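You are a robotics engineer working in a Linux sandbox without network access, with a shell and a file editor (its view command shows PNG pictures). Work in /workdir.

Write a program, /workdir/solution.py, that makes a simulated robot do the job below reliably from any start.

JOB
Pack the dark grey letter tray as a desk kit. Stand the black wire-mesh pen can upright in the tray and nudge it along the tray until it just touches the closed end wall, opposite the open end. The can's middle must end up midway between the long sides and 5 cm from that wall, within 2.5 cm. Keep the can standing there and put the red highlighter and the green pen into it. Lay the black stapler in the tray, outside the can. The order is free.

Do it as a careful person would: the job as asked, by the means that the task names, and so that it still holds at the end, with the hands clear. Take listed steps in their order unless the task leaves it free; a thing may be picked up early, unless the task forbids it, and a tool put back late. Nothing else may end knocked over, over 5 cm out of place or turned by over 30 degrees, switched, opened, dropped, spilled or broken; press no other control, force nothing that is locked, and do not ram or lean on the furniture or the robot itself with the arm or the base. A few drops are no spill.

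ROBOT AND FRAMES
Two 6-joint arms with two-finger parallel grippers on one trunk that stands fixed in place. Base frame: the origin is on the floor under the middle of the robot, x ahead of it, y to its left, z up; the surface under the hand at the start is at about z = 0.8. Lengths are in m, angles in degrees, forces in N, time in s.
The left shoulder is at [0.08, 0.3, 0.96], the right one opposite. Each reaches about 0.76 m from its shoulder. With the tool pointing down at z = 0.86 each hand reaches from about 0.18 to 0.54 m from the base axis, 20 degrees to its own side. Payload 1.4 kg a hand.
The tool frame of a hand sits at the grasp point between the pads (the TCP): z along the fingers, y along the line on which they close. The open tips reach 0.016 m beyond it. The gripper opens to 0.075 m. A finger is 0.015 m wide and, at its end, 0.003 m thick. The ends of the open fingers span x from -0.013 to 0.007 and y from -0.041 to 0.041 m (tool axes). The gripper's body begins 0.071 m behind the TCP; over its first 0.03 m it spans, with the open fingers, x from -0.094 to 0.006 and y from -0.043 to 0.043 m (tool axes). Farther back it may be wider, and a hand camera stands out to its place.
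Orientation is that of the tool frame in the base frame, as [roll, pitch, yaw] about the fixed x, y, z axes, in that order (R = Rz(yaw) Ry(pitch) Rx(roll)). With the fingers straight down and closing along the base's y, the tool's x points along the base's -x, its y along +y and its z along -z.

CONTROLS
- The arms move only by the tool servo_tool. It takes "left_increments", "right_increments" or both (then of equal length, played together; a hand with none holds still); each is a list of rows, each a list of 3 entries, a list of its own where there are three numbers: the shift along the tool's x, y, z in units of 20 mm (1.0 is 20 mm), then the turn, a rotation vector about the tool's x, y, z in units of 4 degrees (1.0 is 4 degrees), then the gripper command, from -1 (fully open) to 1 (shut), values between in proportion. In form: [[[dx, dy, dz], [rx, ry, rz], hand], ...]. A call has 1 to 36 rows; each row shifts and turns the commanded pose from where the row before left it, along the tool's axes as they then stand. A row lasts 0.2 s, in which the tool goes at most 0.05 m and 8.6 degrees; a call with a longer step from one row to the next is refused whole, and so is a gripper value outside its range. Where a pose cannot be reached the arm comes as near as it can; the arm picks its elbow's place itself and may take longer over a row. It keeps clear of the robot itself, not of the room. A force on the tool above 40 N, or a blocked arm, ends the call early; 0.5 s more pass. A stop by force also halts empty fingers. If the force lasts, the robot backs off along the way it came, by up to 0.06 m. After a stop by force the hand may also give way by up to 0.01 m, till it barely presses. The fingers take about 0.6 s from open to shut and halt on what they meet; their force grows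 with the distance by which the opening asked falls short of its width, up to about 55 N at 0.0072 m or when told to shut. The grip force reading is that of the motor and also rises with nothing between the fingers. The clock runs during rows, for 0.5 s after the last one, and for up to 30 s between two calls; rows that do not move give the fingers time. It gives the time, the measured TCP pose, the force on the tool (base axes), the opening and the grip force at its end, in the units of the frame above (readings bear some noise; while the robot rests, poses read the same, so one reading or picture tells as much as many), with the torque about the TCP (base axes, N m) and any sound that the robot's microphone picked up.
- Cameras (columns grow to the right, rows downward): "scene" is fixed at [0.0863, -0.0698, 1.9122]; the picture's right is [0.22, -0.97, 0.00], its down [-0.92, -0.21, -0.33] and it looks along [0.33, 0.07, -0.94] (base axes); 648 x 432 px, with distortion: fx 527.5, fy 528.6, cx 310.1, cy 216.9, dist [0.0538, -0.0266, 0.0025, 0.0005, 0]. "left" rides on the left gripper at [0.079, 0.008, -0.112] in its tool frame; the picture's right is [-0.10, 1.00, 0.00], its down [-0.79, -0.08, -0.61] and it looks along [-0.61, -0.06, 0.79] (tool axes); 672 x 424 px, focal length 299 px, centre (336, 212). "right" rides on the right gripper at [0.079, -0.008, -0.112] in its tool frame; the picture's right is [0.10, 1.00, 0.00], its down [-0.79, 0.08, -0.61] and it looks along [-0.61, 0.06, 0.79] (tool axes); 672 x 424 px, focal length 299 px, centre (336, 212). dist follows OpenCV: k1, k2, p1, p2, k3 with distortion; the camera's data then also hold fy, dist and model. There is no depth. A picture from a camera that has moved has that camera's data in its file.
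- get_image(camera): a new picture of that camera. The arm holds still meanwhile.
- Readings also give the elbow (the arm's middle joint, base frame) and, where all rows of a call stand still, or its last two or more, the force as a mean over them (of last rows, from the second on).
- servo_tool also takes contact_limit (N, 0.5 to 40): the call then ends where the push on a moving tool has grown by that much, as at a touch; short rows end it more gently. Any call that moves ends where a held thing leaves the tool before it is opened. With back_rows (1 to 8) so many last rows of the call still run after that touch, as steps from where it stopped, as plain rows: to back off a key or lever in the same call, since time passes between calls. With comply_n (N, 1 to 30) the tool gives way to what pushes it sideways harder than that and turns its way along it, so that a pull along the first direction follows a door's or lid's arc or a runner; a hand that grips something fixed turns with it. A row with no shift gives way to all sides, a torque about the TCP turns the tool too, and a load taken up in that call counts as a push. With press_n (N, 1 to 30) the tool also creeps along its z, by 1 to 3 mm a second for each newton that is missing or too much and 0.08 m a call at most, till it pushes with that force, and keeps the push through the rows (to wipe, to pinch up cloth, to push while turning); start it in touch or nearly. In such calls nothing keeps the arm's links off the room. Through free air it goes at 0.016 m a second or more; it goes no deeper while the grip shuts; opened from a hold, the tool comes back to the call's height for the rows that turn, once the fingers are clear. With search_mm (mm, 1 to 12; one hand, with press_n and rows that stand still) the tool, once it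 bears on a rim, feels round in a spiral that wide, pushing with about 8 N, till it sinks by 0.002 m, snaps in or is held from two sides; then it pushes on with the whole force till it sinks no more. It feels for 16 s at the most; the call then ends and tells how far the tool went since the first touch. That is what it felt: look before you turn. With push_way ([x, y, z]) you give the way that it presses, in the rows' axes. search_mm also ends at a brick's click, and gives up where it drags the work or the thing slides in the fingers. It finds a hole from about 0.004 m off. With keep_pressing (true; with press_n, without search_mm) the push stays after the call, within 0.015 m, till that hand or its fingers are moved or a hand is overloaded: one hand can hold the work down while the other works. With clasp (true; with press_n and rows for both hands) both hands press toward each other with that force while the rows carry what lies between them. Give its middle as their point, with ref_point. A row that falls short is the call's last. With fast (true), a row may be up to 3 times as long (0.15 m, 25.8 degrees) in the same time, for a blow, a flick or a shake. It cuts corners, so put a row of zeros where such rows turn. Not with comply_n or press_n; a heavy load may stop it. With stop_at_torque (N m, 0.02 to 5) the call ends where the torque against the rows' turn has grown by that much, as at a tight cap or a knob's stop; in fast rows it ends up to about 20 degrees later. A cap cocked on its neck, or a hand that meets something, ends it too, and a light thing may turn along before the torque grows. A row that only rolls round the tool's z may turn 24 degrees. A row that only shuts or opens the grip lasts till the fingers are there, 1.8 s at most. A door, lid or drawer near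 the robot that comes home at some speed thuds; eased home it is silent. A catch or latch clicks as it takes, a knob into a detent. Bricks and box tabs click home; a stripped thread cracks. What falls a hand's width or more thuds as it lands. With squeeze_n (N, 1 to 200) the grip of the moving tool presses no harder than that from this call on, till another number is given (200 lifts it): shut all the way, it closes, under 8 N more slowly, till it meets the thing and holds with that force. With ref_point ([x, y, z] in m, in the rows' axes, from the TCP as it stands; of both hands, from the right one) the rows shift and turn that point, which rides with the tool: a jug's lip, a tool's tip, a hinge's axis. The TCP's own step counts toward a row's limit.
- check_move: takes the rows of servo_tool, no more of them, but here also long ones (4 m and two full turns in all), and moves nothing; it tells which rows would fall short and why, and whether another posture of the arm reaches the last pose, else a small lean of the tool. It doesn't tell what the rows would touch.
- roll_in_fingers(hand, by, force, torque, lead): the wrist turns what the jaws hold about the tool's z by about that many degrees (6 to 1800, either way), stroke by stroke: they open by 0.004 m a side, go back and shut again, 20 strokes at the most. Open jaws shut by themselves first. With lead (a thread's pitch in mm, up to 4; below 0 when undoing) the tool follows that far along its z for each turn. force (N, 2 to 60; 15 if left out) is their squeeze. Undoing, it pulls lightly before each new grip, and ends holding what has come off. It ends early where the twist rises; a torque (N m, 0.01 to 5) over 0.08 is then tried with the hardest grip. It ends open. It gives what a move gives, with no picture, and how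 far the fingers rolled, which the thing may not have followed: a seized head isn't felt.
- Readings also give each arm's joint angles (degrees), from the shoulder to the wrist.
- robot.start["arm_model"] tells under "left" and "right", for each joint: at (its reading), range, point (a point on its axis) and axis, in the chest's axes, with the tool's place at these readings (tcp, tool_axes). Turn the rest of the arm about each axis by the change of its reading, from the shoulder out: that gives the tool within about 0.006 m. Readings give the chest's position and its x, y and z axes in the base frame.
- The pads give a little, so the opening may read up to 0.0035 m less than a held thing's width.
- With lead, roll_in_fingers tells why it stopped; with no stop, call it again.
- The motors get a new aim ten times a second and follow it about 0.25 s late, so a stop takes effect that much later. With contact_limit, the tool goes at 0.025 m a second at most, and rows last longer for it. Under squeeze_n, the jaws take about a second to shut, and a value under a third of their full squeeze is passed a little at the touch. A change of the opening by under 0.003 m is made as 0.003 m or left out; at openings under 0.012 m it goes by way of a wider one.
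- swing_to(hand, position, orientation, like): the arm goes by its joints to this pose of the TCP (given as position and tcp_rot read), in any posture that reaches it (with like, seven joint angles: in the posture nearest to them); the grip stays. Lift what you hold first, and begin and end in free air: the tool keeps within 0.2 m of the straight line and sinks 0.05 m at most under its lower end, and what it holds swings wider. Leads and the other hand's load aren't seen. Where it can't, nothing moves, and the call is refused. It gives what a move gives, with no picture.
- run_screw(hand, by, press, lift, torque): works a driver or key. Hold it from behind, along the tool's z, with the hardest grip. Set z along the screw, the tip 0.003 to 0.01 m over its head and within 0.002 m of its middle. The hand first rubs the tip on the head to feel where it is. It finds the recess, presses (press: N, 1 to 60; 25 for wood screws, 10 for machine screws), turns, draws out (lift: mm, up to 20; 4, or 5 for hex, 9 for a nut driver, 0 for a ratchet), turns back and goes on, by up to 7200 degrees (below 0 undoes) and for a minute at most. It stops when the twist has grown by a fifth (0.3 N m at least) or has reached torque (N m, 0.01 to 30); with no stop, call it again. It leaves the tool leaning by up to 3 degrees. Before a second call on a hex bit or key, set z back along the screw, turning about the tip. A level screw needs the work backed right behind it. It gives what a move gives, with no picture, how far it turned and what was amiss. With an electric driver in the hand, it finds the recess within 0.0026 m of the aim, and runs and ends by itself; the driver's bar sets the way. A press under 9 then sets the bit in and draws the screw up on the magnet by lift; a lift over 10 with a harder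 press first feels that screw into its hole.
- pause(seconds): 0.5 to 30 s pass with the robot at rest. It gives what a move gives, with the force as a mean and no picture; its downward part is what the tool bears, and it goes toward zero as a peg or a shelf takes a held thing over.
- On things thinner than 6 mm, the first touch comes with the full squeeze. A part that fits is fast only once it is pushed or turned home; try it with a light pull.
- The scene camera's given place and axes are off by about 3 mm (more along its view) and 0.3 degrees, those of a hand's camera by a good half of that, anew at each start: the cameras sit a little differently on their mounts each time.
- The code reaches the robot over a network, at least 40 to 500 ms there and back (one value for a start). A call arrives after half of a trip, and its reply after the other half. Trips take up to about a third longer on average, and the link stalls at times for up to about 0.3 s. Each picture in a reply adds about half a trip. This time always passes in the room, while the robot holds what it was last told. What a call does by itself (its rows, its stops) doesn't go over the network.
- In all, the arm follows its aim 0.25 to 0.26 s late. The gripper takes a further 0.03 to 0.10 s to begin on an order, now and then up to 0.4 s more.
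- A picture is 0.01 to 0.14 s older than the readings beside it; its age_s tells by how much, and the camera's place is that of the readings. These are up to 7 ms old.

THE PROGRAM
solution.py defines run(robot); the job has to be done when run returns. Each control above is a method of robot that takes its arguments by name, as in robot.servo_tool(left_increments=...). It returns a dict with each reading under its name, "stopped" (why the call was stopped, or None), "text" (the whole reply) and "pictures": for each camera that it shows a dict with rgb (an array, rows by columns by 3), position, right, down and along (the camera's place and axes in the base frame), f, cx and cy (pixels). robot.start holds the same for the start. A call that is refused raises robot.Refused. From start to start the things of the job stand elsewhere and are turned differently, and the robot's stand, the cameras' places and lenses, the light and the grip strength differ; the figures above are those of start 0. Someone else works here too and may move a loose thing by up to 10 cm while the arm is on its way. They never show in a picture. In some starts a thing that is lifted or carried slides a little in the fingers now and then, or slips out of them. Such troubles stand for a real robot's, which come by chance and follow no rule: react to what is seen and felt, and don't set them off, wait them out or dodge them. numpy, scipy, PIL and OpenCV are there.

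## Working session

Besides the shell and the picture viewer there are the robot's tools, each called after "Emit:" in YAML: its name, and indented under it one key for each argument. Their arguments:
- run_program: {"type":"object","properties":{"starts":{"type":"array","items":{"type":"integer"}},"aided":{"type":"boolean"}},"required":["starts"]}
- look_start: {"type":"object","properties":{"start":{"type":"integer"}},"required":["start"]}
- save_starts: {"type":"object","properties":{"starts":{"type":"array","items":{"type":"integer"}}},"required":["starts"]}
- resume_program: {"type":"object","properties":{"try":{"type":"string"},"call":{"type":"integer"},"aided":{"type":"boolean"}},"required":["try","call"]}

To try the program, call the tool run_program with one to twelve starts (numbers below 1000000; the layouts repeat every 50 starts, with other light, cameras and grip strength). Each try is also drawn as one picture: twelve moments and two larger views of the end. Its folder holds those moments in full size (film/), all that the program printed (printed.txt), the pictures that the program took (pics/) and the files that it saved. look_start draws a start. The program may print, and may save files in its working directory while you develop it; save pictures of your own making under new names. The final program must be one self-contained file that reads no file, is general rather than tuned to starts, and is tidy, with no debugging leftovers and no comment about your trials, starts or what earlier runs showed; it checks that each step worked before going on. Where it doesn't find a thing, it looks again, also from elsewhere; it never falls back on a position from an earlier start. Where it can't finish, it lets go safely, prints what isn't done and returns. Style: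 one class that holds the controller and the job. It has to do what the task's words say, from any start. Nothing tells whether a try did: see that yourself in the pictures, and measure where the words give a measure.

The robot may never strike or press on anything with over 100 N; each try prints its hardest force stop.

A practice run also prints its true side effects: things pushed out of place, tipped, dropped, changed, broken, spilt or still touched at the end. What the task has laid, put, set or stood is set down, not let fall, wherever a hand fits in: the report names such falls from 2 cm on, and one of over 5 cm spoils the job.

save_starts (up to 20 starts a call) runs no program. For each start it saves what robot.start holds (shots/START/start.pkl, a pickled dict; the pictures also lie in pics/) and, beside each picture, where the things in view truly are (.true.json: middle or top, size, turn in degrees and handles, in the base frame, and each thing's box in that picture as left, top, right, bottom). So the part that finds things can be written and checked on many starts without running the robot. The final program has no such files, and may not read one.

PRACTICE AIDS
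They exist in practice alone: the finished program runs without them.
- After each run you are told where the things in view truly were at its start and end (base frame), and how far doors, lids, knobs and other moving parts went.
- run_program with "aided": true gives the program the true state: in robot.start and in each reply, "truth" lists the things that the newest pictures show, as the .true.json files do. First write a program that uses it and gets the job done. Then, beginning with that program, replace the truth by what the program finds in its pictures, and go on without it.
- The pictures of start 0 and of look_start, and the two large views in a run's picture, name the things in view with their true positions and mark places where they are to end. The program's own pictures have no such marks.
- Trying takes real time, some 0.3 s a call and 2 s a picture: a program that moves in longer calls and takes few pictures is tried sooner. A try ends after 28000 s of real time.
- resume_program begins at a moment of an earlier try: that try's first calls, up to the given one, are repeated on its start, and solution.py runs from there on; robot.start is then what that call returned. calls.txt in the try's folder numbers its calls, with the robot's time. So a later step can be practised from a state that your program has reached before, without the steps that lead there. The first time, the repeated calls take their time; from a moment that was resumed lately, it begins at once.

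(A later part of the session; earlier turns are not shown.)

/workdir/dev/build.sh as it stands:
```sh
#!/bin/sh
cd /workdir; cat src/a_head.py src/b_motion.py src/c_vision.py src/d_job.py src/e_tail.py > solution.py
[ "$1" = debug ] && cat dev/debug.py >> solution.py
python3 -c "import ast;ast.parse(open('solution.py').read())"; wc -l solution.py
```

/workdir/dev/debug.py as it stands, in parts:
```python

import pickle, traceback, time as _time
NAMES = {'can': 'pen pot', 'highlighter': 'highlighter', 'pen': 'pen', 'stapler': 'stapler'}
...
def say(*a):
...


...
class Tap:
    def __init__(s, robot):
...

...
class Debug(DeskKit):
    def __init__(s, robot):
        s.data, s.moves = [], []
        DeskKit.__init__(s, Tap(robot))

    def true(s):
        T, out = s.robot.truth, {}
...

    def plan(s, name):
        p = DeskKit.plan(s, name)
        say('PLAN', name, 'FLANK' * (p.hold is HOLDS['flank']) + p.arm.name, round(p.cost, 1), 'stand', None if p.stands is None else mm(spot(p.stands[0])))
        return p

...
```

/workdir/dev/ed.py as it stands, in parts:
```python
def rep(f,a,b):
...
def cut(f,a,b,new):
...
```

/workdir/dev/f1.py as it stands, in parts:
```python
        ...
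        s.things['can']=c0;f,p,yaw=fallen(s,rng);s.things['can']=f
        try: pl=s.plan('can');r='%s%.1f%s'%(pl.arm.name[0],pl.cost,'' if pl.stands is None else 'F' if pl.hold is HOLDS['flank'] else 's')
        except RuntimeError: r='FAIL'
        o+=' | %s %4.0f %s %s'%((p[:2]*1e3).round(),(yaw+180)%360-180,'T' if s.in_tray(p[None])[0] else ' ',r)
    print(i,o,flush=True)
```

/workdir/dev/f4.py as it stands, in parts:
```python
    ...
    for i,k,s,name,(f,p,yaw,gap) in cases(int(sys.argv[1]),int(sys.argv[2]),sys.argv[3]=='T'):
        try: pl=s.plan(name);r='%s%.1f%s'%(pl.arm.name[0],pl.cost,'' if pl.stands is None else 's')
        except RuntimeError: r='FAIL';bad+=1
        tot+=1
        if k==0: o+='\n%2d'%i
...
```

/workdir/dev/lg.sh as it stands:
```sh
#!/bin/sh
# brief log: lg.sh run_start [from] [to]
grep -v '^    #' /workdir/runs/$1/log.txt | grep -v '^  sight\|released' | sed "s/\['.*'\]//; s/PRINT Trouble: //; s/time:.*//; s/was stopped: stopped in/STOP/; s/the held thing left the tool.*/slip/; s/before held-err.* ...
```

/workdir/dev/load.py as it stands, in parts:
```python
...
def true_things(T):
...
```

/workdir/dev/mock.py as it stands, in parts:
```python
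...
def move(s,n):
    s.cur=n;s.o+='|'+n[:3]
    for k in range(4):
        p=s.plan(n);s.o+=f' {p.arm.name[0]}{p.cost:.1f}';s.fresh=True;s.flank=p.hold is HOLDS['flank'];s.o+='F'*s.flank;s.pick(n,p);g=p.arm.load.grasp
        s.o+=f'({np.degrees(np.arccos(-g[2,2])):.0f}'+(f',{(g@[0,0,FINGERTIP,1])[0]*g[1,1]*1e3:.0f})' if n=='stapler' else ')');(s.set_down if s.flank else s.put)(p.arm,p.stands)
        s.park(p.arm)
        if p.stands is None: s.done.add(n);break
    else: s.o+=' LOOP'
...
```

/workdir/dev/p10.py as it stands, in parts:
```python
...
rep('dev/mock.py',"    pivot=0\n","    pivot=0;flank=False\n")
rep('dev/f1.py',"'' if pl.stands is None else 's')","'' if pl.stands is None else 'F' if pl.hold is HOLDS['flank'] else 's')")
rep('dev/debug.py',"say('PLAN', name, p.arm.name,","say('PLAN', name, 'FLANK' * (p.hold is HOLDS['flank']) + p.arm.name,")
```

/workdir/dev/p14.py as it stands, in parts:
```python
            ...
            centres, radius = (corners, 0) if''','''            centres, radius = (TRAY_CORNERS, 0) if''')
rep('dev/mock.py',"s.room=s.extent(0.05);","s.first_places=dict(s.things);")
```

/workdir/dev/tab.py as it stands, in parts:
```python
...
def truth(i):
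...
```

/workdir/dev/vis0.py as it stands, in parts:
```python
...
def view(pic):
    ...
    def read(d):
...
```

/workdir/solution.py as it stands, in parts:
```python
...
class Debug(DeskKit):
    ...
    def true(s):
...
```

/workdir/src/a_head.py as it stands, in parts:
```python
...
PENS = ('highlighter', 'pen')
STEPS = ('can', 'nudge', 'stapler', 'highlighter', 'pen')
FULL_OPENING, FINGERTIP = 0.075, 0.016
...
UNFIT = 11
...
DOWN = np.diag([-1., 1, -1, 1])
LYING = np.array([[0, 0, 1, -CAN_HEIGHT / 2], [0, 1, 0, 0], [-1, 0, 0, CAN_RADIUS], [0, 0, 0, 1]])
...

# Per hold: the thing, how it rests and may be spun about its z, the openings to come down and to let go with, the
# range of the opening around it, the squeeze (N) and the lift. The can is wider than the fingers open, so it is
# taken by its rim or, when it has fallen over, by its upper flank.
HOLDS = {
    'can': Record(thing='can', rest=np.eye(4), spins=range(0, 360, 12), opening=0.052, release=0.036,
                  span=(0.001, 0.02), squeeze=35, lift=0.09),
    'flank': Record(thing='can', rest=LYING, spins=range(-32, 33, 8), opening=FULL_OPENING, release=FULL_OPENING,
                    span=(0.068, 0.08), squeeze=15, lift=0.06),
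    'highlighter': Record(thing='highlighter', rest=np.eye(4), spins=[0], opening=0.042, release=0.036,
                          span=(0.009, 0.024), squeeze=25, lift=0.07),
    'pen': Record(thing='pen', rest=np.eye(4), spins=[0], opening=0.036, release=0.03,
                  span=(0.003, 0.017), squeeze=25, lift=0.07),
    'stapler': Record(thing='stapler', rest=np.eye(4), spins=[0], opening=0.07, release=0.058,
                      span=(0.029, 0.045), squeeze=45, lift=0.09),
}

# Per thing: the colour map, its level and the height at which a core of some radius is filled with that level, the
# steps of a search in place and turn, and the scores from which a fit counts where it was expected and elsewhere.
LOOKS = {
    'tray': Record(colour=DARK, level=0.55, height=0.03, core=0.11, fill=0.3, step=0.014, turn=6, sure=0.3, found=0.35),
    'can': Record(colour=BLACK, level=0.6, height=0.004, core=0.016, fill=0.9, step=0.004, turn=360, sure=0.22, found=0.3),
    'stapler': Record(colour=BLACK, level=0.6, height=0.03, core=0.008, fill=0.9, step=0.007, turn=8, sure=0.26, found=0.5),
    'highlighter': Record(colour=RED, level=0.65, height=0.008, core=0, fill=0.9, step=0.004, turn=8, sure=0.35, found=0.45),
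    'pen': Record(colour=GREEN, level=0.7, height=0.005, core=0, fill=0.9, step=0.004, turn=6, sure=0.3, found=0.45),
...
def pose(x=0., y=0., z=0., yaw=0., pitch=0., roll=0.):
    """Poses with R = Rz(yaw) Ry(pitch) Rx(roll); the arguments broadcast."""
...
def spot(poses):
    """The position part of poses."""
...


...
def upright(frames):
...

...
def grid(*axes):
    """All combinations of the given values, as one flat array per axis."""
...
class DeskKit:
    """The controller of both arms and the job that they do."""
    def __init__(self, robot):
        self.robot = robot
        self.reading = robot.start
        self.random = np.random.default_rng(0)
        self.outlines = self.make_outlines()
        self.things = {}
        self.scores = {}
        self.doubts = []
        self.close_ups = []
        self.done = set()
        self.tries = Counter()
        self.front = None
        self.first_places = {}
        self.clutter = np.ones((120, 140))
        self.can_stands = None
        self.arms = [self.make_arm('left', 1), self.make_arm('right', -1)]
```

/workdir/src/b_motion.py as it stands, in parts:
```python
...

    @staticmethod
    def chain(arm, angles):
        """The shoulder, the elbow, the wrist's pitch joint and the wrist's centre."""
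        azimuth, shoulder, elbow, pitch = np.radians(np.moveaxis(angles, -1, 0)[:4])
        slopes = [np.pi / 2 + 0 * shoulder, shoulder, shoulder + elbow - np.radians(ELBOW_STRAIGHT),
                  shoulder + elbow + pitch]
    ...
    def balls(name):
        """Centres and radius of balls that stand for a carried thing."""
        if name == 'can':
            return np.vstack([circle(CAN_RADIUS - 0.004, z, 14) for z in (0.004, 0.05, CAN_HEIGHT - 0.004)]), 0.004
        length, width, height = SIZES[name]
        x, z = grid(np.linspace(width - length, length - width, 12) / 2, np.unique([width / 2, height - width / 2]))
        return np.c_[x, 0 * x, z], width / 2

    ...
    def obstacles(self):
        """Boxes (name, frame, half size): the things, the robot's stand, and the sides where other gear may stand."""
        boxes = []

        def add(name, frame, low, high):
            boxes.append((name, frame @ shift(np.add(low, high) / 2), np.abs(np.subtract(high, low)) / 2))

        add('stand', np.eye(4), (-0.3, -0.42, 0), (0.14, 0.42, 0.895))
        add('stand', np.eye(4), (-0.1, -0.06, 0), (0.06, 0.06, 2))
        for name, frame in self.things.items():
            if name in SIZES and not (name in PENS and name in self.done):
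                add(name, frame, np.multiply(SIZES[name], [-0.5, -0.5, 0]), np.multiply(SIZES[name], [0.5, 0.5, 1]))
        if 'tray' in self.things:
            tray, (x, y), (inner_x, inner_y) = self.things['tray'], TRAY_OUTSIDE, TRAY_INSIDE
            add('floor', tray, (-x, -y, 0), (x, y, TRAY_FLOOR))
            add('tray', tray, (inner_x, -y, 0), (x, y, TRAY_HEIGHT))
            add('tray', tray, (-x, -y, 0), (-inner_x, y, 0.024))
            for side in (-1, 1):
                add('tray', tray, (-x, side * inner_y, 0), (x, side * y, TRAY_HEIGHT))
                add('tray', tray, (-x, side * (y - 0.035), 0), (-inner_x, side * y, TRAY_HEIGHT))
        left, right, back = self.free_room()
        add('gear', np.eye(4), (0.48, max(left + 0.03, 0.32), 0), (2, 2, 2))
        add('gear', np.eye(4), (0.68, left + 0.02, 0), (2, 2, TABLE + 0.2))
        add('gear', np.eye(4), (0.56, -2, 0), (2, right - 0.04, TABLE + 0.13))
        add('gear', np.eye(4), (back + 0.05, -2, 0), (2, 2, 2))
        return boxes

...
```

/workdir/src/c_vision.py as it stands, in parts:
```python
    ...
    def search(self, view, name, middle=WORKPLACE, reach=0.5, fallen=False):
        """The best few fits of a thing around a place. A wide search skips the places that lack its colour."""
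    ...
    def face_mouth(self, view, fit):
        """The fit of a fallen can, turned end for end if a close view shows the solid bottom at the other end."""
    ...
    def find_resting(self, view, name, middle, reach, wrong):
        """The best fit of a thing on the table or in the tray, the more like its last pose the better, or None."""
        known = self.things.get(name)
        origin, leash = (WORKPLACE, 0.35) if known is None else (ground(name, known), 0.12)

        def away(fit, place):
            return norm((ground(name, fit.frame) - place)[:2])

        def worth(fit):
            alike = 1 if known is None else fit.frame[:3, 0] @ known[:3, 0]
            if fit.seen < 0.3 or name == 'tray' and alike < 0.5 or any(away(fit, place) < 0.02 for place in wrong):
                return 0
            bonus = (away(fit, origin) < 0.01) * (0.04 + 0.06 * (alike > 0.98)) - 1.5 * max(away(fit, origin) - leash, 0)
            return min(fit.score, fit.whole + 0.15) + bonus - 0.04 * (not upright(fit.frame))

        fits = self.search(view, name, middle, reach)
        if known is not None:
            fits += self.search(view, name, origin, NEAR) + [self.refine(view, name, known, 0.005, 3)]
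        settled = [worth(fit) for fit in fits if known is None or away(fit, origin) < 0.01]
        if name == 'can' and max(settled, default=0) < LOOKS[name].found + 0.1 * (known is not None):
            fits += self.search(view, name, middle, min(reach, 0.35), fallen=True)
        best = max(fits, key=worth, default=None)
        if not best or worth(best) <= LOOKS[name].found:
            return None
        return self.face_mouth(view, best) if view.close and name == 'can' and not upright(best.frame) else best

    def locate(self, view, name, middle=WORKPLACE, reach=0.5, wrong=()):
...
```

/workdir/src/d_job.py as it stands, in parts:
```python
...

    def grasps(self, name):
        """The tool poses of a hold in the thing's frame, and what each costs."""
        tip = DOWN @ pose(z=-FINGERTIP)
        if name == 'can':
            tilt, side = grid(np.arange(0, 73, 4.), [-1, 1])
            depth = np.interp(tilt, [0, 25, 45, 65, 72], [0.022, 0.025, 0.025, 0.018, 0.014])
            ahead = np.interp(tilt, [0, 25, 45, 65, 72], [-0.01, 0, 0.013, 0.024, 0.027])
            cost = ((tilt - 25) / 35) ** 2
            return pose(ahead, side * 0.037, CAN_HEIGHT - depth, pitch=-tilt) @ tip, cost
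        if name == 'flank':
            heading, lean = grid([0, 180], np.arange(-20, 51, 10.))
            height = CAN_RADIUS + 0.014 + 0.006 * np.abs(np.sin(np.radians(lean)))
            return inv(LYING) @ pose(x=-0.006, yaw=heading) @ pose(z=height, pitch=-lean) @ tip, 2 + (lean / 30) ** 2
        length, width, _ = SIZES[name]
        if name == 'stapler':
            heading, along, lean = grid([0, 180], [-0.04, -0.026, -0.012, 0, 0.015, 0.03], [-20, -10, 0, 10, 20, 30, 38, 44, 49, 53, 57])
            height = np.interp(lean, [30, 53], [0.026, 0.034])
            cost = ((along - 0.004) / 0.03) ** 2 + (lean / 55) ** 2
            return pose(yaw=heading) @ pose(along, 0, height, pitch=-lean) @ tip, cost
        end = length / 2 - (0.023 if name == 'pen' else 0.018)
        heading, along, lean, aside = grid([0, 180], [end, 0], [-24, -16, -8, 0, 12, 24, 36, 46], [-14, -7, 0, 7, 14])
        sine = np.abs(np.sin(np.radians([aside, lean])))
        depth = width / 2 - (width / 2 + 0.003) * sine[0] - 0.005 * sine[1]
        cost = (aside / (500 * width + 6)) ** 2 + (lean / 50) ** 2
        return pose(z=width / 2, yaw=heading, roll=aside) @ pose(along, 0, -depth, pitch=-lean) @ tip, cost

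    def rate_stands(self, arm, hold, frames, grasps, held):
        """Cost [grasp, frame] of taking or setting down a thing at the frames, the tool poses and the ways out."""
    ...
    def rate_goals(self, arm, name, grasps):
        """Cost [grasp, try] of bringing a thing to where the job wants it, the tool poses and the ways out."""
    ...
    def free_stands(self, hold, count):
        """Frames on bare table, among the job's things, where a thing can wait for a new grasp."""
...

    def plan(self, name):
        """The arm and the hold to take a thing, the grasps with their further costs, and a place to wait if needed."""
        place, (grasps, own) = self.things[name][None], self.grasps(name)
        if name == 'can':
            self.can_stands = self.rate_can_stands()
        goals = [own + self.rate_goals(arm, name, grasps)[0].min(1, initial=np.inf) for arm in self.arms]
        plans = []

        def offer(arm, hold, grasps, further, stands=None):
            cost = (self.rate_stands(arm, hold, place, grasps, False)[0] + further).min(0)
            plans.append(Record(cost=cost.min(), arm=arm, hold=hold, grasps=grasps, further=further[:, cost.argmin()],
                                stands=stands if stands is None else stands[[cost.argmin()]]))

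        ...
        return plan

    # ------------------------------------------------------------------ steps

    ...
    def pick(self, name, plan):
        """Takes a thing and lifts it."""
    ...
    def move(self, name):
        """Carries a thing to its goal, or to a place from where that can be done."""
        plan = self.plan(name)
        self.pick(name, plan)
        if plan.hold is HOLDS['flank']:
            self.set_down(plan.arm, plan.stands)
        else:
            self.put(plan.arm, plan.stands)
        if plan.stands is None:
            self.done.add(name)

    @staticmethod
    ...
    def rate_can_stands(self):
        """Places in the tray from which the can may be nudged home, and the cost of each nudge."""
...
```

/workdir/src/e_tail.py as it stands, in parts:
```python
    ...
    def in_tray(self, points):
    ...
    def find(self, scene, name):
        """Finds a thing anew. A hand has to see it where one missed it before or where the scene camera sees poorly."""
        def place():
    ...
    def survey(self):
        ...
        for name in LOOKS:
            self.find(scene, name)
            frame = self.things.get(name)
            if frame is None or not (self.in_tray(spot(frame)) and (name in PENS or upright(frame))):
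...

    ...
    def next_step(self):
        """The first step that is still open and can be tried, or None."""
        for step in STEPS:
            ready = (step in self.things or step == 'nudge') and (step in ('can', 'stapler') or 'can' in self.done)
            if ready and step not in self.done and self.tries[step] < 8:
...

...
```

View /workdir/v/m.png

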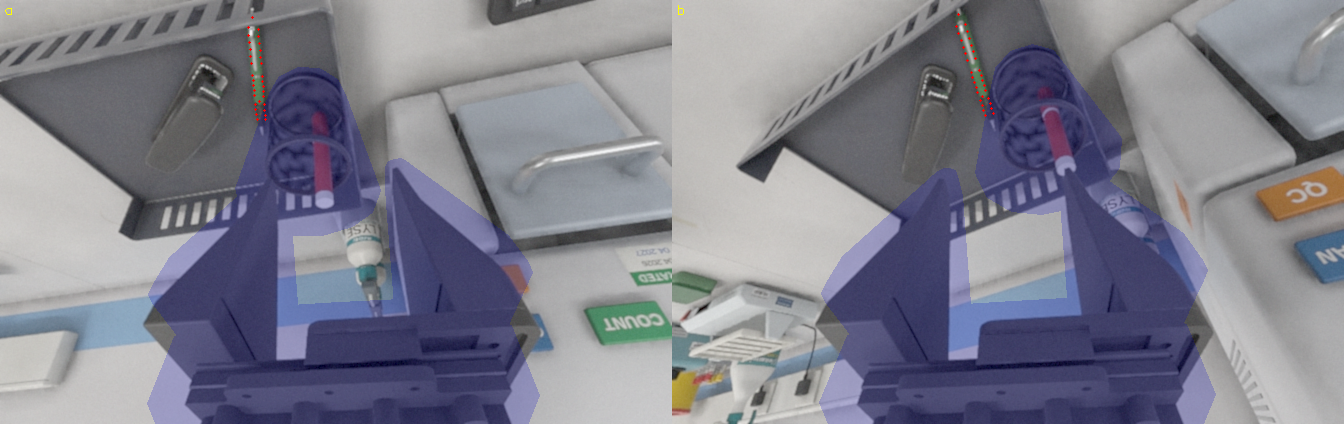

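```bash
cd /workdir && cp -r src src_v6 && cat dev/ed.py && cat > dev/p15.py <<'E'
import sys;sys.path.insert(0,'dev')
from ed import *
cut(H,"# Per hold: the thing","# Per thing: the colour map",'''# Per hold: the thing, how it rests and may be spun about its z, the openings to come down and to let go with, the
# range of the opening around it, the squeeze (N) and the lift. The can is wider than the fingers open, so it is
# taken by its rim or, when it has fallen over, by its upper flank. A pen in a tight spot is taken with less opening.
HOLDS = {key: Record(thing=thing, rest=rest, spins=spins, opening=opening, release=release, span=span,
                     squeeze=squeeze, lift=lift)
         for key, thing, rest, spins, opening, release, span, squeeze, lift in (
             ('can', 'can', np.eye(4), range(0, 360, 12), 0.052, 0.036, (0.001, 0.02), 35, 0.09),
             ('flank', 'can', LYING, range(-32, 33, 8), FULL_OPENING, FULL_OPENING, (0.068, 0.08), 15, 0.06),
             ('stapler', 'stapler', np.eye(4), [0], 0.07, 0.058, (0.029, 0.045), 45, 0.09),
             ('highlighter', 'highlighter', np.eye(4), [0], 0.042, 0.036, (0.009, 0.024), 25, 0.07),
             ('tight highlighter', 'highlighter', np.eye(4), [0], 0.031, 0.036, (0.009, 0.024), 25, 0.09),
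             ('pen', 'pen', np.eye(4), [0], 0.036, 0.03, (0.003, 0.017), 25, 0.07),
             ('tight pen', 'pen', np.eye(4), [0], 0.024, 0.03, (0.003, 0.017), 25, 0.09))}

''')
rep(H,"        self.done = set()\n","        self.steps = list(STEPS)\n        self.done = set()\n")
rep(M,"max(left + 0.03, 0.32)","max(left + 0.03, 0.3)")
cut(J,"    def grasps(self, name):","        if name == 'can':\n            tilt",'''    @staticmethod
    def grasps(key):
        """The tool poses of a hold in the thing's frame, and what each costs."""
        name, tip = HOLDS[key].thing, DOWN @ pose(z=-FINGERTIP)
''')
rep(J,"        if name == 'can':\n            tilt","        if key == 'can':\n            tilt")
rep(J,"        if name == 'flank':","        if key == 'flank':")
rep(J,"""        heading, along, lean, aside = grid([0, 180], [end, 0], [-24, -16, -8, 0, 12, 24, 36, 46], [-14, -7, 0, 7, 14])
""","""        alongs, sideways = ([end, 0], 14) if key == name else (np.linspace(-end, end, 7), 28)
        heading, along, lean, aside = grid([0, 180], alongs, [-24, -16, -8, 0, 12, 24, 36, 46],
                                           np.arange(-sideways, sideways + 1, 7))
""")
rep(J,"        cost = (aside / (500 * width + 6)) ** 2 + (lean / 50) ** 2\n","        cost = (aside / (500 * width + 6)) ** 2 * (1 if key == name else 0.5) + (lean / 50) ** 2 + (key != name)\n")
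cut(J,"    def plan(self, name):","    # ------------------------------------------------------------------ steps",'''    def plan(self, name, direct=True):
        """The arm and the hold to take a thing, the grasps with their further costs, and a place to wait if needed."""
        place, (grasps, own) = self.things[name][None], self.grasps(name)
        if name == 'can':
            self.can_stands = self.rate_can_stands()
        goals = [own + self.rate_goals(arm, name, grasps)[0].min(1, initial=np.inf) for arm in self.arms]
        plans = [Record(cost=np.inf)]

        def offer(arm, hold, grasps, further, stands=None):
            cost = (self.rate_stands(arm, hold, place, grasps, False)[0] + further).min(0)
            plans.append(Record(cost=cost.min(), arm=arm, hold=hold, grasps=grasps, further=further[:, cost.argmin()],
                                stands=stands if stands is None else stands[[cost.argmin()]]))

        if direct:
            for arm, goal in zip(self.arms, goals):
                offer(arm, HOLDS[name], grasps, goal[:, None])
        keys = [key for key, hold in HOLDS.items() if hold.thing == name and not (key == 'flank' and upright(place[0]))]
        for key, enough in zip(keys, (3, 4.5)):
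            hold, stands = HOLDS[key], self.free_stands(HOLDS[key], 30 if name == 'can' else 250)
            if len(stands) and min(plan.cost for plan in plans) > enough:
                second = np.min([goal[:, None] + self.rate_stands(arm, HOLDS[name], stands, grasps, False)[0]
                                 for arm, goal in zip(self.arms, goals)], (0, 1))
                firsts, costs = self.grasps(key)
                for arm in self.arms:
                    best = np.argsort(costs + self.rate_stands(arm, hold, place, firsts, False)[0][:, 0])[:80]
                    rates = self.rate_stands(arm, hold, stands, firsts[best], False)[0]
                    offer(arm, hold, firsts[best], costs[best, None] + rates + second + 1.5, stands)
        return min(plans, key=lambda plan: plan.cost)

''')
rep(J,'''        plan = self.plan(name)
        self.pick(name, plan)
''','''        plan = self.plan(name)
        if plan.cost > UNFIT and name in PENS and self.in_tray(spot(self.things[name])) and self.steps[-1] in PENS:
            # The stapler makes room for a pen that has fallen into the tray, and is laid back last.
            self.steps.sort(key=lambda step: step == 'stapler')
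            name, plan = 'stapler', self.plan('stapler', direct=False)
        if plan.cost > 2.5 * UNFIT:
            raise RuntimeError('found no way to move the ' + name)
        self.pick(name, plan)
''')
rep(T,"        for step in STEPS:\n            ready","        for step in self.steps:\n            ready")
cut(V,"        def worth(fit):","        fits = self.search(view, name, middle, reach)",'''        def bonus(fit):
            alike = 1 if known is None else fit.frame[:3, 0] @ known[:3, 0]
            if fit.seen < 0.3 or name == 'tray' and alike < 0.5 or any(away(fit, place) < 0.02 for place in wrong):
                return -1
            stayed = (away(fit, origin) < 0.01) * (0.04 + 0.06 * (alike > 0.98))
            return stayed - 1.5 * max(away(fit, origin) - leash, 0) - 0.04 * (not upright(fit.frame))

        def worth(fit):
            shaded = name in PENS and self.in_tray(spot(fit.frame))
            return min(fit.score + 0.08 * shaded, fit.whole + 0.15) + bonus(fit)

''')
rep(V,'''        best = max(fits, key=worth, default=None)
        if not best or worth(best) <= LOOKS[name].found:
            return None
        return self.face_mouth(view, best) if view.close and name == 'can' and not upright(best.frame) else best
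''','''        fits = [fit for fit in fits if worth(fit) > LOOKS[name].found]
        best = max(fits, key=(lambda fit: fit.whole + bonus(fit)) if name in PENS else worth, default=None)
        return self.face_mouth(view, best) if best and view.close and not upright(best.frame) else best
''')
rep(T,"        self.things['tray']" if False else "            self.find(scene, name)\n","            self.find(scene, name)\n")
E
python3 dev/p15.py && diff -r src src_v6 | grep -c '^[<>]'
```

```text
def rep(f,a,b):
    s=open(f).read();assert s.count(a)==1,(a,s.count(a));open(f,'w').write(s.replace(a,b))
def cut(f,a,b,new):
    s=open(f).read();i=s.index(a);j=s.index(b,i) if b else len(s);open(f,'w').write(s[:i]+new+s[j:])
H='src/a_head.py';M='src/b_motion.py';V='src/c_vision.py';J='src/d_job.py';T='src/e_tail.py'
97
```

```bash
cd /workdir && cat > dev/p16.py <<'E'
import sys;sys.path.insert(0,'dev')
from ed import *
rep(V,"        return self.face_mouth(view, best) if best and view.close and not upright(best.frame) else best\n","        return self.face_mouth(view, best) if best and view.close and name == 'can' and not upright(best.frame) else best\n")
cut(J,"        if plan.cost > UNFIT and name in PENS","        if plan.cost > 2.5",'''        if plan.cost > UNFIT and name in PENS and 'stapler' in self.done and self.in_tray(spot(self.things[name])):
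            # The stapler makes room for a pen that has fallen into the tray, and is laid back last.
            clearing = self.plan('stapler', direct=False)
            if clearing.cost < plan.cost:
                name, plan = 'stapler', clearing
                self.steps.sort(key=lambda step: step == 'stapler')
''')
D='dev/debug.py'
rep(D,'''    def plan(s, name):
        p = DeskKit.plan(s, name)
        say('PLAN', name, 'FLANK' * (p.hold is HOLDS['flank']) + p.arm.name,''','''    def plan(s, name, **k):
        p = DeskKit.plan(s, name, **k)
        if not np.isfinite(p.cost):
            say('PLAN', name, 'inf')
            return p
        say('PLAN', name, [key for key in HOLDS if HOLDS[key] is p.hold][0].replace(name, '') + p.arm.name,''')
rep(D,"        DeskKit.__init__(s, Tap(robot))\n","        DeskKit.__init__(s, Tap(robot))\n        vars(s).update(PRESET)\n")
rep(D,"import pickle, traceback","PRESET = {}\nimport pickle, traceback")
rep('dev/mock.py',"        p=s.plan(n);s.o+=","        p=s.plan(n)\n        if p.cost>2.5*UNFIT: raise RuntimeError('no way')\n        s.o+=")
rep('dev/f4.py',"""        try: pl=s.plan(name);r='%s%.1f%s'%(pl.arm.name[0],pl.cost,'' if pl.stands is None else 's')
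        except RuntimeError: r='FAIL';bad+=1
""","""        pl=s.plan(name);r='%.0f'%pl.cost
        if pl.cost>UNFIT:
            c=s.plan('stapler',direct=False).cost;del s.things['stapler'];pl=s.plan(name);r+=' S%.0f %.0f'%(c,pl.cost)
        bad+=np.array([pl.cost>16,pl.cost>27])
""")
rep('dev/f1.py',"""        try: pl=s.plan('can');r=""","""        try:
            pl=s.plan('can')
            if pl.cost>27: raise RuntimeError
            r=""")
E
python3 dev/p16.py && cd dev && export OMP_NUM_THREADS=1 OPENBLAS_NUM_THREADS=1 && time (python3 f4.py 1 10 T > f4a.txt & python3 f4.py 2 10 T > f4b.txt; wait); cat f4a.txt f4b.txt
```

```text
 9 | h 799,45 g1 inf S28 inf | p 808,150 g24 inf S27 inf | h 828,54 g1 inf S27 inf | p 848,44 g7 inf S28 inf
23 | h 540,54 g20 4 | p 474,177 g12 16 S2 9 | h 654,107 g2 7 | p 634,204 g16 16 S2 5
17 | h 565,56 g3 27 S3 27 | p 537,58 g7 22 S3 16 | h 523,24 g2 20 S3 20 | p 546,50 g1 20 S3 20
28 | h 445,20 g3 17 S3 2 | p 422,-52 g2 19 S2 2 | h 417,-104 g3 24 S2 13 | p 419,-87 g2 16 S2 16
 0 | h 553,51 g10 7 | p 599,231 g10 7 | h 558,258 g7 8 | p 595,207 g0 6
 7 | h 623,81 g11 8 | p 646,171 g26 5 | h 596,67 g1 23 S3 23 | p 681,120 g12 6
 6 | h 749,-26 g2 29 S29 29 | p 664,74 g1 32 S31 23 | h 657,76 g1 34 S31 25 | p 738,146 g5 51 S31 51
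22 | h 736,115 g22 31 S3 6 | p 615,103 g23 23 S3 23 | h 635,165 g22 8 | p 728,98 g8 27 S3 27
15 | h 615,66 g12 25 S5 25 | p 619,135 g3 20 S5 20 | h 702,103 g4 15 S5 15 | p 605,93 g22 20 S5 20
16 | h 614,-68 g3 10 | p 585,8 g5 7 | h 560,-56 g5 21 S2 14 | p 626,30 g14 7 
fail [18  7] of 40

22 | h 613,110 g1 17 S3 17 | p 705,144 g39 7 | h 699,141 g13 8 | p 693,131 g18 6
32 | h 688,122 g10 63 S8 63 | p 656,91 g3 20 S7 20 | h 688,130 g2 55 S8 55 | p 734,117 g3 60 S7 61
23 | h 611,80 g22 6 | p 665,174 g5 19 S2 6 | h 504,47 g5 5 | p 583,226 g18 18 S2 6
 7 | h 626,92 g13 7 | p 632,160 g2 5 | h 616,115 g12 19 S3 9 | p 574,117 g2 12 S3 12
34 | h 500,41 g1 8 | p 506,134 g3 22 S2 8 | h 518,64 g13 11 | p 512,37 g20 8
12 | h 628,-74 g10 6 | p 617,-82 g11 4 | h 680,-93 g16 27 S3 27 | p 546,-18 g14 4
33 | h 600,247 g13 17 S3 7 | p 592,223 g4 19 S2 10 | h 556,234 g2 18 S2 15 | p 566,212 g2 19 S2 8
 6 | h 739,-42 g8 30 S29 30 | p 808,76 g20 inf S29 inf | h 704,106 g1 47 S30 35 | p 791,140 g23 77 S29 77
 3 | h 758,174 g21 10 | p 680,210 g19 10 | h 598,202 g7 6 | p 678,228 g0 6
37 | h 526,261 g12 21 S2 8 | p 590,303 g14 9 | h 528,260 g3 10 | p 570,300 g19 26 S2 4 
fail [10  8] of 40
real	6m24.093s
user	11m28.635s
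sys	0m1.335s
```

```bash
cd /workdir && cat > dev/preset.sh <<'E'
#!/bin/sh
# preset.sh layout done... : debug build that resumes with these steps done
cd /workdir; dev/build.sh debug; L=$1; shift
python3 - "$L" "$@" <<'P'
import sys;sys.path.insert(0,'dev')
from load import *
from tab import truth
T=true_things(truth(int(sys.argv[1])))
s=open('solution.py').read()
s=s.replace("PRESET = {}","PRESET = dict(done=set(%r), front=%r, first_places={k: np.array(v) for k, v in %r.items()})"%(sys.argv[2:],float(min(spot(f)[0] for f in T.values())),{k:v.round(4).tolist() for k,v in T.items()}))
s=s.replace("        vars(s).update(PRESET)\n","        vars(s).update(PRESET)\n        s.things = s.true()\n")
open('solution.py','w').write(s)
P
E
chmod +x dev/preset.sh; dev/preset.sh 19 can nudge stapler highlighter; sed -n '222,236p' runs/018_start19/calls.txt | cut -c1-100
```

```text
1660 solution.py
222 562.1 s servo_tool
223 562.4 s get_image
224 567.3 s servo_tool
225 568.9 s servo_tool
226 578.0 s servo_tool
227 581.0 s servo_tool
228 581.3 s get_image
229 583.6 s get_image
230 589.4 s servo_tool
231 589.7 s get_image
232 596.0 s servo_tool
233 602.6 s get_image
234 604.7 s get_image
235 611.7 s servo_tool
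236 612.2 s get_image
```

Emit:
resume_program:
  try: "018_start19"
  call: 233
  aided: true

```text
start 19: the program ran to its end; ended at 1286 s after 232 calls; force stops 1, the hardest at 98 N; side effects: letter tray was pushed out of place; picture: runs/019_start19/film.png
truly, at the start (base frame, m): pen pot middle [0.656, -0.209, 0.849], turned -140.0 degrees; letter tray top [0.528, 0.078, 0.804], turned -2.0 degrees; highlighter middle [0.516, -0.19, 0.808], turned -68.0 degrees; pen middle [0.296, 0.026, 0.805], turned -34.0 degrees; stapler middle [0.294, 0.164, 0.816], turned -64.0 degrees; stapler arm middle [0.295, 0.163, 0.841], turned to -0.0 degrees (shut 0.0, open 9.0); blood counter control key middle [0.538, 0.335, 1.025], slid to -0.0 (shut 0.0, open 0.002); blood counter tube drawer middle [0.558, 0.41, 0.902], slid to 0.0 (shut 0.0, open 0.11); folded cleaning cloth middle [0.348, -0.578, 0.803], its own corners [[0.266, -0.501, 0.801], [0.266, -0.508, 0.803], [0.27, -0.508, 0.804], [0.277, -0.504, 0.805]], 27% lying open; blood counter clean key middle [0.538, 0.335, 1.06], slid to -0.0 (shut 0.0, open 0.002); blood counter count key middle [0.538, 0.4, 1.06], slid to -0.0 (shut 0.0, open 0.002); top letter tray middle [0.528, 0.078, 0.835], turned -2.0 degrees; keyboard middle [0.405, 0.602, 0.813], turned -88.0 degrees; sponge middle [0.52, -0.6, 0.816]; deep cabinet top drawer middle [0.431, 0.315, 0.502], slid to 0.0 (shut 0.0, open 0.4); counter's lyse bottle middle [0.735, 0.235, 0.884], turned -90.0 degrees
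truly, at the end (base frame, m): pen pot middle [0.475, -0.133, 0.853], turned -42.0 degrees; letter tray top [0.566, -0.218, 0.804], turned 45.0 degrees; highlighter middle [0.466, -0.132, 0.864], turned 69.0 degrees; pen middle [0.478, -0.195, 0.81], turned 28.0 degrees; stapler middle [0.576, -0.233, 0.82], turned -140.0 degrees; folded cleaning cloth middle [0.348, -0.578, 0.803], its own corners [[0.266, -0.501, 0.801], [0.266, -0.508, 0.803], [0.27, -0.508, 0.804], [0.277, -0.504, 0.805]], 27% lying open; keyboard middle [0.405, 0.602, 0.813], turned -88.0 degrees; blood counter count key middle [0.538, 0.4, 1.06], slid to -0.0 (shut 0.0, open 0.002); blood counter control key middle [0.538, 0.335, 1.025], slid to -0.0 (shut 0.0, open 0.002); blood counter clean key middle [0.538, 0.335, 1.06], slid to -0.0 (shut 0.0, open 0.002); sponge middle [0.52, -0.6, 0.816]; blood counter tube drawer middle [0.558, 0.41, 0.902], slid to 0.0 (shut 0.0, open 0.11); blood counter power switch middle [0.536, 0.71, 0.921], turned to 12.0 degrees (shut -12.0, open 12.0)
truly, parts that move: stapler arm turns from 0 (shut) to 9 (open) degrees: -0 at the start, -0 to -0 on the way, -0 at the end; blood counter control key slides from 0 (shut) to 2 (open) mm: -0 at the start, -0 to -0 on the way, -0 at the end; blood counter tube drawer slides from 0 (shut) to 110 (open) mm: 0 at the start, 0 to 0 on the way, 0 at the end; blood counter clean key slides from 0 (shut) to 2 (open) mm: -0 at the start, -0 to -0 on the way, -0 at the end; blood counter count key slides from 0 (shut) to 2 (open) mm: -0 at the start, -0 to -0 on the way, -0 at the end; deep cabinet top drawer slides from 0 (shut) to 400 (open) mm: 0 at the start, 0 to 0 on the way, 0 at the end; blood counter power switch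 turns from -12 (shut) to 12 (open) degrees: 12 at the start, 12 to 12 on the way, 12 at the end; blood counter lyse feed arm turns from 0 (shut) to 90 (open) degrees: -0 at the start, -0 to -0 on the way, -0 at the end
Not done: pen
```

```bash
cd /workdir && dev/lg.sh 019_start19 1 70
```

```text
SURVEY #8 tra 0.76/1.0 | can^ 0.41/0.9[8 0] | sta^ 0.54/1.0[2 -3]-1 | hig - | hig^ in can | pen 0.48/0.9[2 2]+3  can in tray [124 -1 4] true [124 4 4]
SURVEY #28 tra 0.76/1.0[2 1]+0 | can^ 0.53/1.0[5 2] | sta^ 0.73/1.0[4 -3]-0 | hig - | hig^ in can | pen 0.46/0.9[2 2]+3  can in tray [125 3 4] true [124 4 4]
PLAN pen tight left 23.7 stand [296 -182 800]
PLAN stapler left 1.9 stand [320 -95 800]
  landed 0
  load #42 stapler 0.78/0.3 change [0 0 0] [0. 0. 0.]   [9 -3 6] tilt 5/4
  load #47 stapler 0.78/0.8 change [0 0 0] [0. 0. 0.]   [14 -0 9] tilt 1/1
  landed 8
  release stapler [306 -95 816] yaw -75.0 tilt 1 foot 0.8
SURVEY #62 tra 0.75/1.0[1 0]+0 | can^ 0.38/0.9[6 -1] | sta 0.81/1.0[3 1]+0 | hig - | hig^ in can | pen 0.50/0.9[2 3]+3  can in tray [123 -1 4] true [124 4 4]
PLAN pen right 20.9 stand None
  MOVED #71 pen pot [529 204 853] by [2 1 0] yaw -91.0 -91.0 tilt 0
  MOVED #71 highlighter [544 214 869] by [2 1 0] yaw 104.0 93.0 tilt 90
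  MOVED #71 pen [489 162 810] by [1 2 0] yaw -19.0 -20.0 tilt 54
the right hand met something on its way down
SURVEY #79 tra 0.75/1.0[1 1]-0 | can^ 0.40/1.0[2 2] | sta 0.81/1.0[3 1]+0 | hig - | hig^ in can | pen 0.49/0.9[3 1]+3  can in tray [125 3 4] true [124 3 4]
PLAN pen right 20.1 stand None
  MOVED #87 pen pot [531 205 853] by [24 15 0] yaw -91.0 -95.0 tilt 0
  MOVED #87 letter tray [530 81 804] by [16 15 0] yaw -2.0 -6.0 tilt None
  MOVED #87 highlighter [546 215 869] by [26 14 0] yaw 104.0 99.0 tilt 90
  MOVED #87 pen [490 164 810] by [22 18 0] yaw -20.0 -23.0 tilt 54
the right hand met something on its way down
SURVEY #101 tra 0.70/0.9[0 -0]+1 | can^ 0.47/0.6[0 -0] | sta 0.77/0.7[2 2]+1 | hig - | hig^ in can | pen - | pen^ - | pen^ 0.71/0.4[3 3]+2  can in tray [124 4 4] true [124 4 4]
PLAN pen tight right 30.9 stand [384 -242 800]
found no way to move the pen
  MOVED #102 pen pot [555 221 853] by [-76 -383 0] yaw -95.0 -40.0 tilt 0
  MOVED #102 letter tray [546 97 804] by [30 -337 0] yaw -6.0 50.0 tilt None
  MOVED #102 highlighter [572 230 869] by [-96 -402 -3] yaw 99.0 83.0 tilt 91
  MOVED #102 pen [513 182 810] by [-26 -403 0] yaw -23.0 32.0 tilt 36
  MOVED #103 pen pot [479 -162 853] by [29 54 0] yaw -40.0 -40.0 tilt 0
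  MOVED #103 letter tray [576 -240 804] by [30 57 0] yaw 50.0 48.0 tilt None
  MOVED #103 highlighter [476 -172 866] by [29 55 0] yaw 83.0 83.0 tilt 91
  MOVED #103 pen [487 -221 810] by [32 49 -2] yaw 32.0 32.0 tilt 54
  MOVED #106 pen [519 -172 808] by [2 1 0] yaw 32.0 32.0 tilt 54
  MOVED #110 pen pot [510 -106 853] by [58 14 0] yaw -40.0 -41.0 tilt 0
  MOVED #110 letter tray [608 -181 804] by [58 13 0] yaw 49.0 48.0 tilt None
  MOVED #110 highlighter [507 -116 866] by [59 14 0] yaw 83.0 83.0 tilt 91
  MOVED #110 pen [521 -171 808] by [58 14 0] yaw 32.0 31.0 tilt 54
  STOP #110 travel<park<check<find<survey 
SURVEY #110 tra 0.73/0.8[2 2]+0  can in tray [124 4 4] true [124 9 4]
the right arm STOP row 5 (right hand): the force on the tool passed its limit at 98 N (the readings are from after the stop); th
SURVEY #117 tra 0.74/0.9[2 4]+0 | can^ 0.55/1.0[-0 3] | sta 0.81/1.0[3 1]+1 | hig - | hig^ in can | pen 0.54/0.6[-6 -4]+171  can in tray [124 9 4] true [124 9 4]
PLAN pen tight right 15.9 stand [400 33 800]
  MOVED #129 pen pot [568 -92 853] by [4 2 0] yaw -41.0 -40.0 tilt 0
  MOVED #129 letter tray [666 -168 804] by [4 4 0] yaw 48.0 49.0 tilt None
  MOVED #129 highlighter [566 -102 866] by [3 3 0] yaw 83.0 83.0 tilt 91
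  MOVED #129 pen [579 -157 808] by [4 3 0] yaw 31.0 32.0 tilt 54
  landed 8
  MOVED #130 pen pot [572 -90 853] by [-2 0 0] yaw -40.0 -40.0 tilt 0
  MOVED #132 pen pot [570 -90 853] by [2 1 0] yaw -40.0 -40.0 tilt 0
  MOVED #132 letter tray [669 -165 804] by [2 2 0] yaw 49.0 49.0 tilt None
  MOVED #132 highlighter [568 -99 866] by [2 1 0] yaw 83.0 83.0 tilt 91
  MOVED #132 pen [582 -154 808] by [2 1 0] yaw 32.0 32.0 tilt 54
  landed -0
  MOVED #134 pen pot [572 -89 853] by [3 -2 0] yaw -40.0 -40.0 tilt 0
  MOVED #134 letter tray [671 -163 804] by [2 -2 0] yaw 49.0 49.0 tilt None
  MOVED #134 highlighter [570 -98 866] by [2 -2 0] yaw 83.0 84.0 tilt 91
  MOVED #134 pen [584 -153 808] by [-1 4 2] yaw 32.0 32.0 tilt 36
the fingers missed the pen
SURVEY #141 tra 0.73/1.0[2 3]-0 | can^ 0.46/0.9[1 2] | sta 0.81/1.0[2 1]+1 | hig - | hig^ in can | pen 0.57/0.6[-6 -2]+172  can in tray [123 9 4] true [124 8 4]
PLAN pen tight right 24.7 stand [379 89 800]
  landed 36
the fingers met something on the way to the pen
  MOVED #154 pen pot [575 -91 853] by [-32 -12 0] yaw -40.0 -42.0 tilt 0
  MOVED #154 letter tray [673 -166 804] by [-34 -15 0] yaw 49.0 47.0 tilt None
  MOVED #154 highlighter [572 -101 866] by [-31 -11 0] yaw 83.0 82.0 tilt 91
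  MOVED #154 pen [582 -149 810] by [-33 -12 0] yaw 32.0 30.0 tilt 36
SURVEY #160 tra 0.74/1.0[3 3]+0 | can^ 0.43/0.7[2 2] | sta 0.81/1.0[3 1]+1 | hig - | hig^ in can | pen 0.54/0.6[-10 -4]+174  can in tray [123 10 4] true [123 8 4]
PLAN pen tight right 24.0 stand [371 79 800]
  MOVED #171 pen pot [543 -103 853] by [7 2 0] yaw -42.0 -42.0 tilt 0
```

View /workdir/runs/019_start19/film.png

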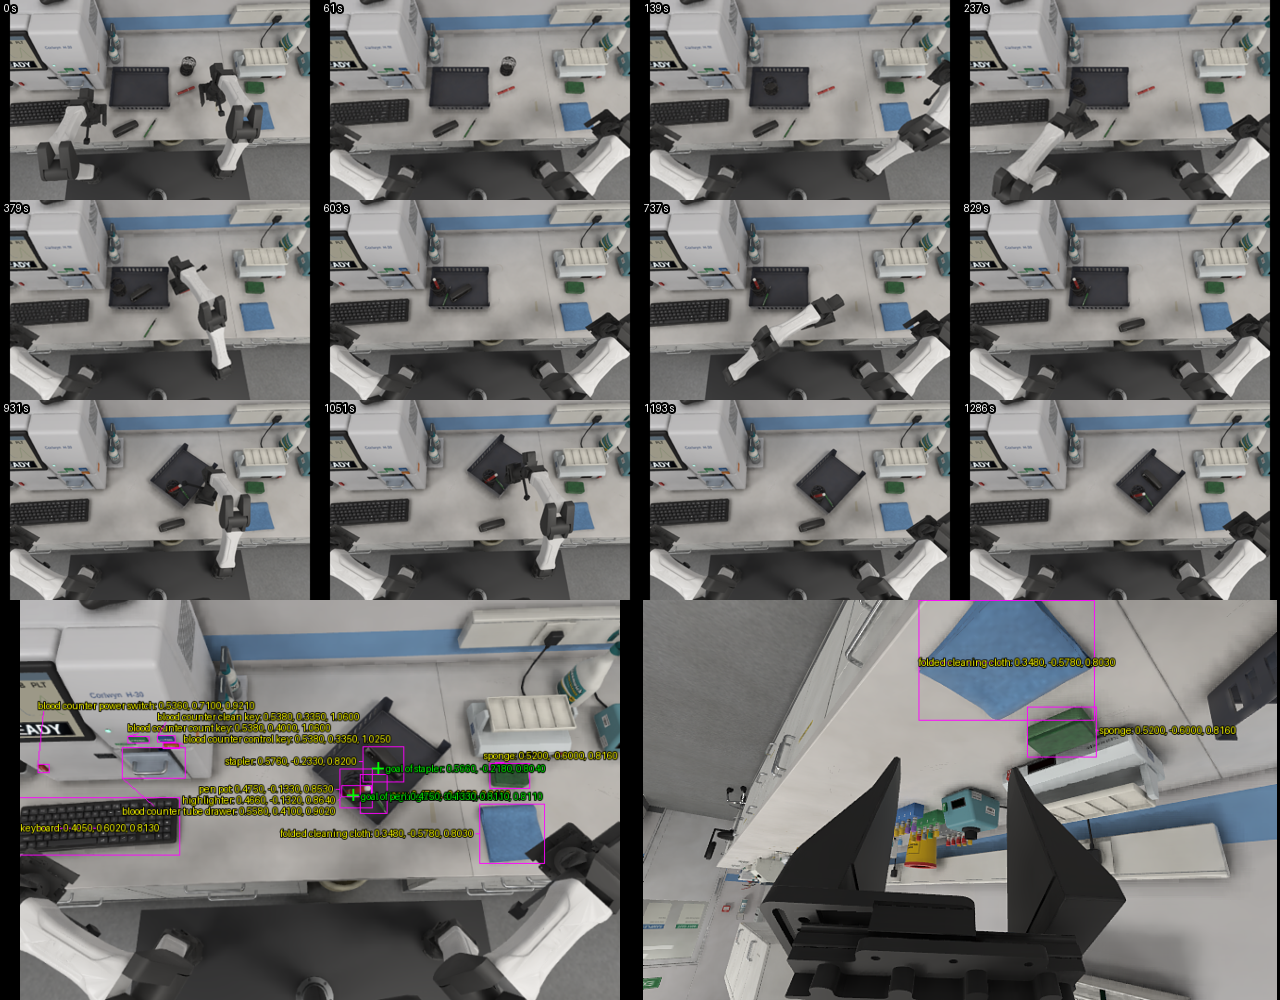

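```bash
cd /workdir && awk '/#66 /,/#111 /' runs/019_start19/log.txt | grep -v "MOVED.*\(pen\|highl\)" | cut -c1-200
```

```text
(no output)
```

```bash
cd /workdir && awk '/PLAN pen right 20.9/,/SURVEY #110/' runs/019_start19/log.txt | grep -v "MOVED.*\(pen\|highl\)" | cut -c1-200
```

```text
PLAN pen right 20.9 stand None
    #63 t788 r jaws<pick n2 at [202 -505 1033] e[-1 1 -1] a0.1 F[-1 0 0] w0.0360  
    #67 t806 r travel<show<approach<pick n73 at [482 127 988] e[4 1 -5] a0.7 F[5 9 2] w0.0360  
  sight #68 r show<approach<pick [  58   54   41   55  -33 -112] off [-1.2  0.5  0.7  1.4  0.  -0.6] jump [2 -2 -1] can 0.43/0.7[4 0] *pen 0.52/1.0[2 2]+2 sta 0.73/0.4[2 -0]+1 tra 0.74/0.6[3 1]+0
    #69 t811 r travel<approach<pick n9 at [437 175 900] e[2 1 7] a1.2 F[-5 -12 -0] w0.0360  
    #71 t813 r descend<pinch<pick n5 at [438 176 883] e[1 0 19] a1.4 F[-2 -3 4] w0.0360  
PRINT Trouble: the right hand met something on its way down
    #72 t816 r withdraw<rise<park<survey n8 at [432 166 957] e[3 2 1] a0.8 F[6 11 1] w0.0360  
    #74 t828 r travel<park<survey<survey n51 at [202 -506 1033] e[-5 4 -5] a0.7 F[1 1 1] w0.0360  
    #77 t837 l travel<check<find<survey<survey n23 at [448 109 1143] e[2 -0 -1] a0.7 F[-3 2 -4] w0.0582  
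  sight #78 l check<find<survey<survey [-16  21  52  75 -16 -47] off [ 0.5 -2.9  2.6 -3.2 -0.5 -1.7] jump [1 1 -0] *tra 0.69/0.5[1 1]-0
    #79 t844 l travel<park<check<find<survey n21 at [206 509 1039] e[-1 -1 1] a0.8 F[2 1 3] w0.0582  
SURVEY #79 tra 0.75/1.0[1 1]-0 | can^ 0.40/1.0[2 2] | sta 0.81/1.0[3 1]+0 | hig - | hig^ in can | pen 0.49/0.9[3 1]+3 ['can', 'highlighter', 'nudge'] can in tray [125 3 4] true [124 3 4]
PLAN pen right 20.1 stand None
    #80 t852 r jaws<pick n2 at [202 -505 1033] e[-0 0 -0] a0.1 F[0 -1 0] w0.0360  
    #83 t866 r travel<show<approach<pick n54 at [430 165 964] e[3 2 0] a0.9 F[3 7 2] w0.0360  
  sight #84 r show<approach<pick [  64   59   32   64  -31 -110] off [-0.9  0.7  0.7  1.5 -0.8 -0.6] jump [-1 1 -0] can 0.35/0.9[3 1] *pen 0.63/1.0[3 2]+2 sta 0.69/0.5[2 -0]+1 tra 0.73/0.4[2 2]-0
    #85 t871 r travel<approach<pick n11 at [412 141 896] e[-0 -3 4] a0.6 F[-0 0 2] w0.0360  
  MOVED #87 letter tray [530 81 804] by [16 15 0] yaw -2.0 -6.0 tilt None
    #87 t873 r descend<pinch<pick n6 at [438 173 891] e[7 6 27] a4.1 F[-5 -8 4] w0.0358  
  sight #88 r descend<pinch<pick [  63   52   64   28  -24 -101] off [-0.  -1.   4.1  2.7 -0.8 -1.2] jump [-15 -7 -6] can 0.56/0.5[-20 -14] *pen 0.68/1.0[-17 -12]+2 tra 0.45/0.2[-12 -14]+4
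    #89 t878 r descend<pinch<pick n9 at [440 189 882] e[1 6 37] a3.0 F[-2 -0 11] w0.0360  
PRINT Trouble: the right hand met something on its way down
    #90 t879 r withdraw<rise<park<survey n14 at [441 188 885] e[28 34 -71] a29.9 F[-1 -0 3] w0.0358  
    #92 t882 r travel<park<survey<survey n54 at [441 188 885] e[234 697 -153] a159.1 F[-1 0 1] w0.0358  
    #95 t890 l travel<check<find<survey<survey n22 at [421 114 1163] e[-1 -1 -0] a0.8 F[-7 3 -9] w0.0582  
  sight #96 l check<find<survey<survey [-19  20  45  85 -10 -49] off [ 0.5 -2.9  2.6 -3.3 -0.5 -2. ] jump [0 -0 0] *tra 0.70/0.4[0 -0]+0
    #97 t897 l travel<park<check<find<survey n21 at [207 509 1039] e[0 -1 1] a0.8 F[2 2 3] w0.0582  
    #99 t907 l travel<check<find<survey<survey n26 at [412 21 1147] e[0 -1 0] a0.7 F[-6 5 -7] w0.0582  
  sight #100 l check<find<survey<survey [-34  16  59  68   1 -70] off [ 0.2 -3.3  2.7 -3.1 -0.6 -2.4] jump [-3 -1 2] *tra 0.68/0.3[1 -0]+0
    #101 t916 l travel<park<check<find<survey n29 at [204 507 1039] e[-2 -3 1] a1.0 F[0 -2 -2] w0.0582  
SURVEY #101 tra 0.70/0.9[0 -0]+1 | can^ 0.47/0.6[0 -0] | sta 0.77/0.7[2 2]+1 | hig - | hig^ in can | pen - | pen^ - | pen^ 0.71/0.4[3 3]+2 ['can', 'highlighter', 'nudge'] can in tray [124 4 4] true [1
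PLAN pen tight right 30.9 stand [384 -242 800]
PRINT Trouble: found no way to move the pen
  MOVED #102 letter tray [546 97 804] by [30 -337 0] yaw -6.0 50.0 tilt None
    #102 t927 r withdraw<rise<park<survey n33 at [425 -514 973] e[11 -666 17] a168.8 F[-8 0 -2] w0.0360  
  MOVED #103 letter tray [576 -240 804] by [30 57 0] yaw 50.0 48.0 tilt None
    #103 t930 r travel<park<survey<survey n30 at [418 -250 817] e[212 260 -221] a66.4 F[-1 -1 0] w0.0360  
    #107 t935 r travel<check<find<survey<survey n38 at [420 -250 819] e[6 -10 -244] a113.5 F[-4 -0 0] w0.0360  
  sight #108 r check<find<survey<survey [  2  39  88  63  -1 115] off [-0.  -1.   4.1  2.7 -0.8 -1.2] jump [0 0 0] 
    #109 t937 r withdraw<rise<park<check n25 at [422 -250 814] e[46 7 -142] a30.5 F[-3 -0 2] w0.0358  
  MOVED #110 letter tray [608 -181 804] by [58 13 0] yaw 49.0 48.0 tilt None
  STOP #110 travel<park<check<find<survey time: 938.9 | left_position: [0.202, 0.5088, 1.0361] | left_tcp_rot: [179.1, 26.6, -127.1] | left_contact_force: [0.3, -0.3, 0.3] | left_torque: [0.01, 0.03, 
SURVEY #110 tra 0.73/0.8[2 2]+0 ['can', 'highlighter', 'nudge'] can in tray [124 4 4] true [124 9 4]
```

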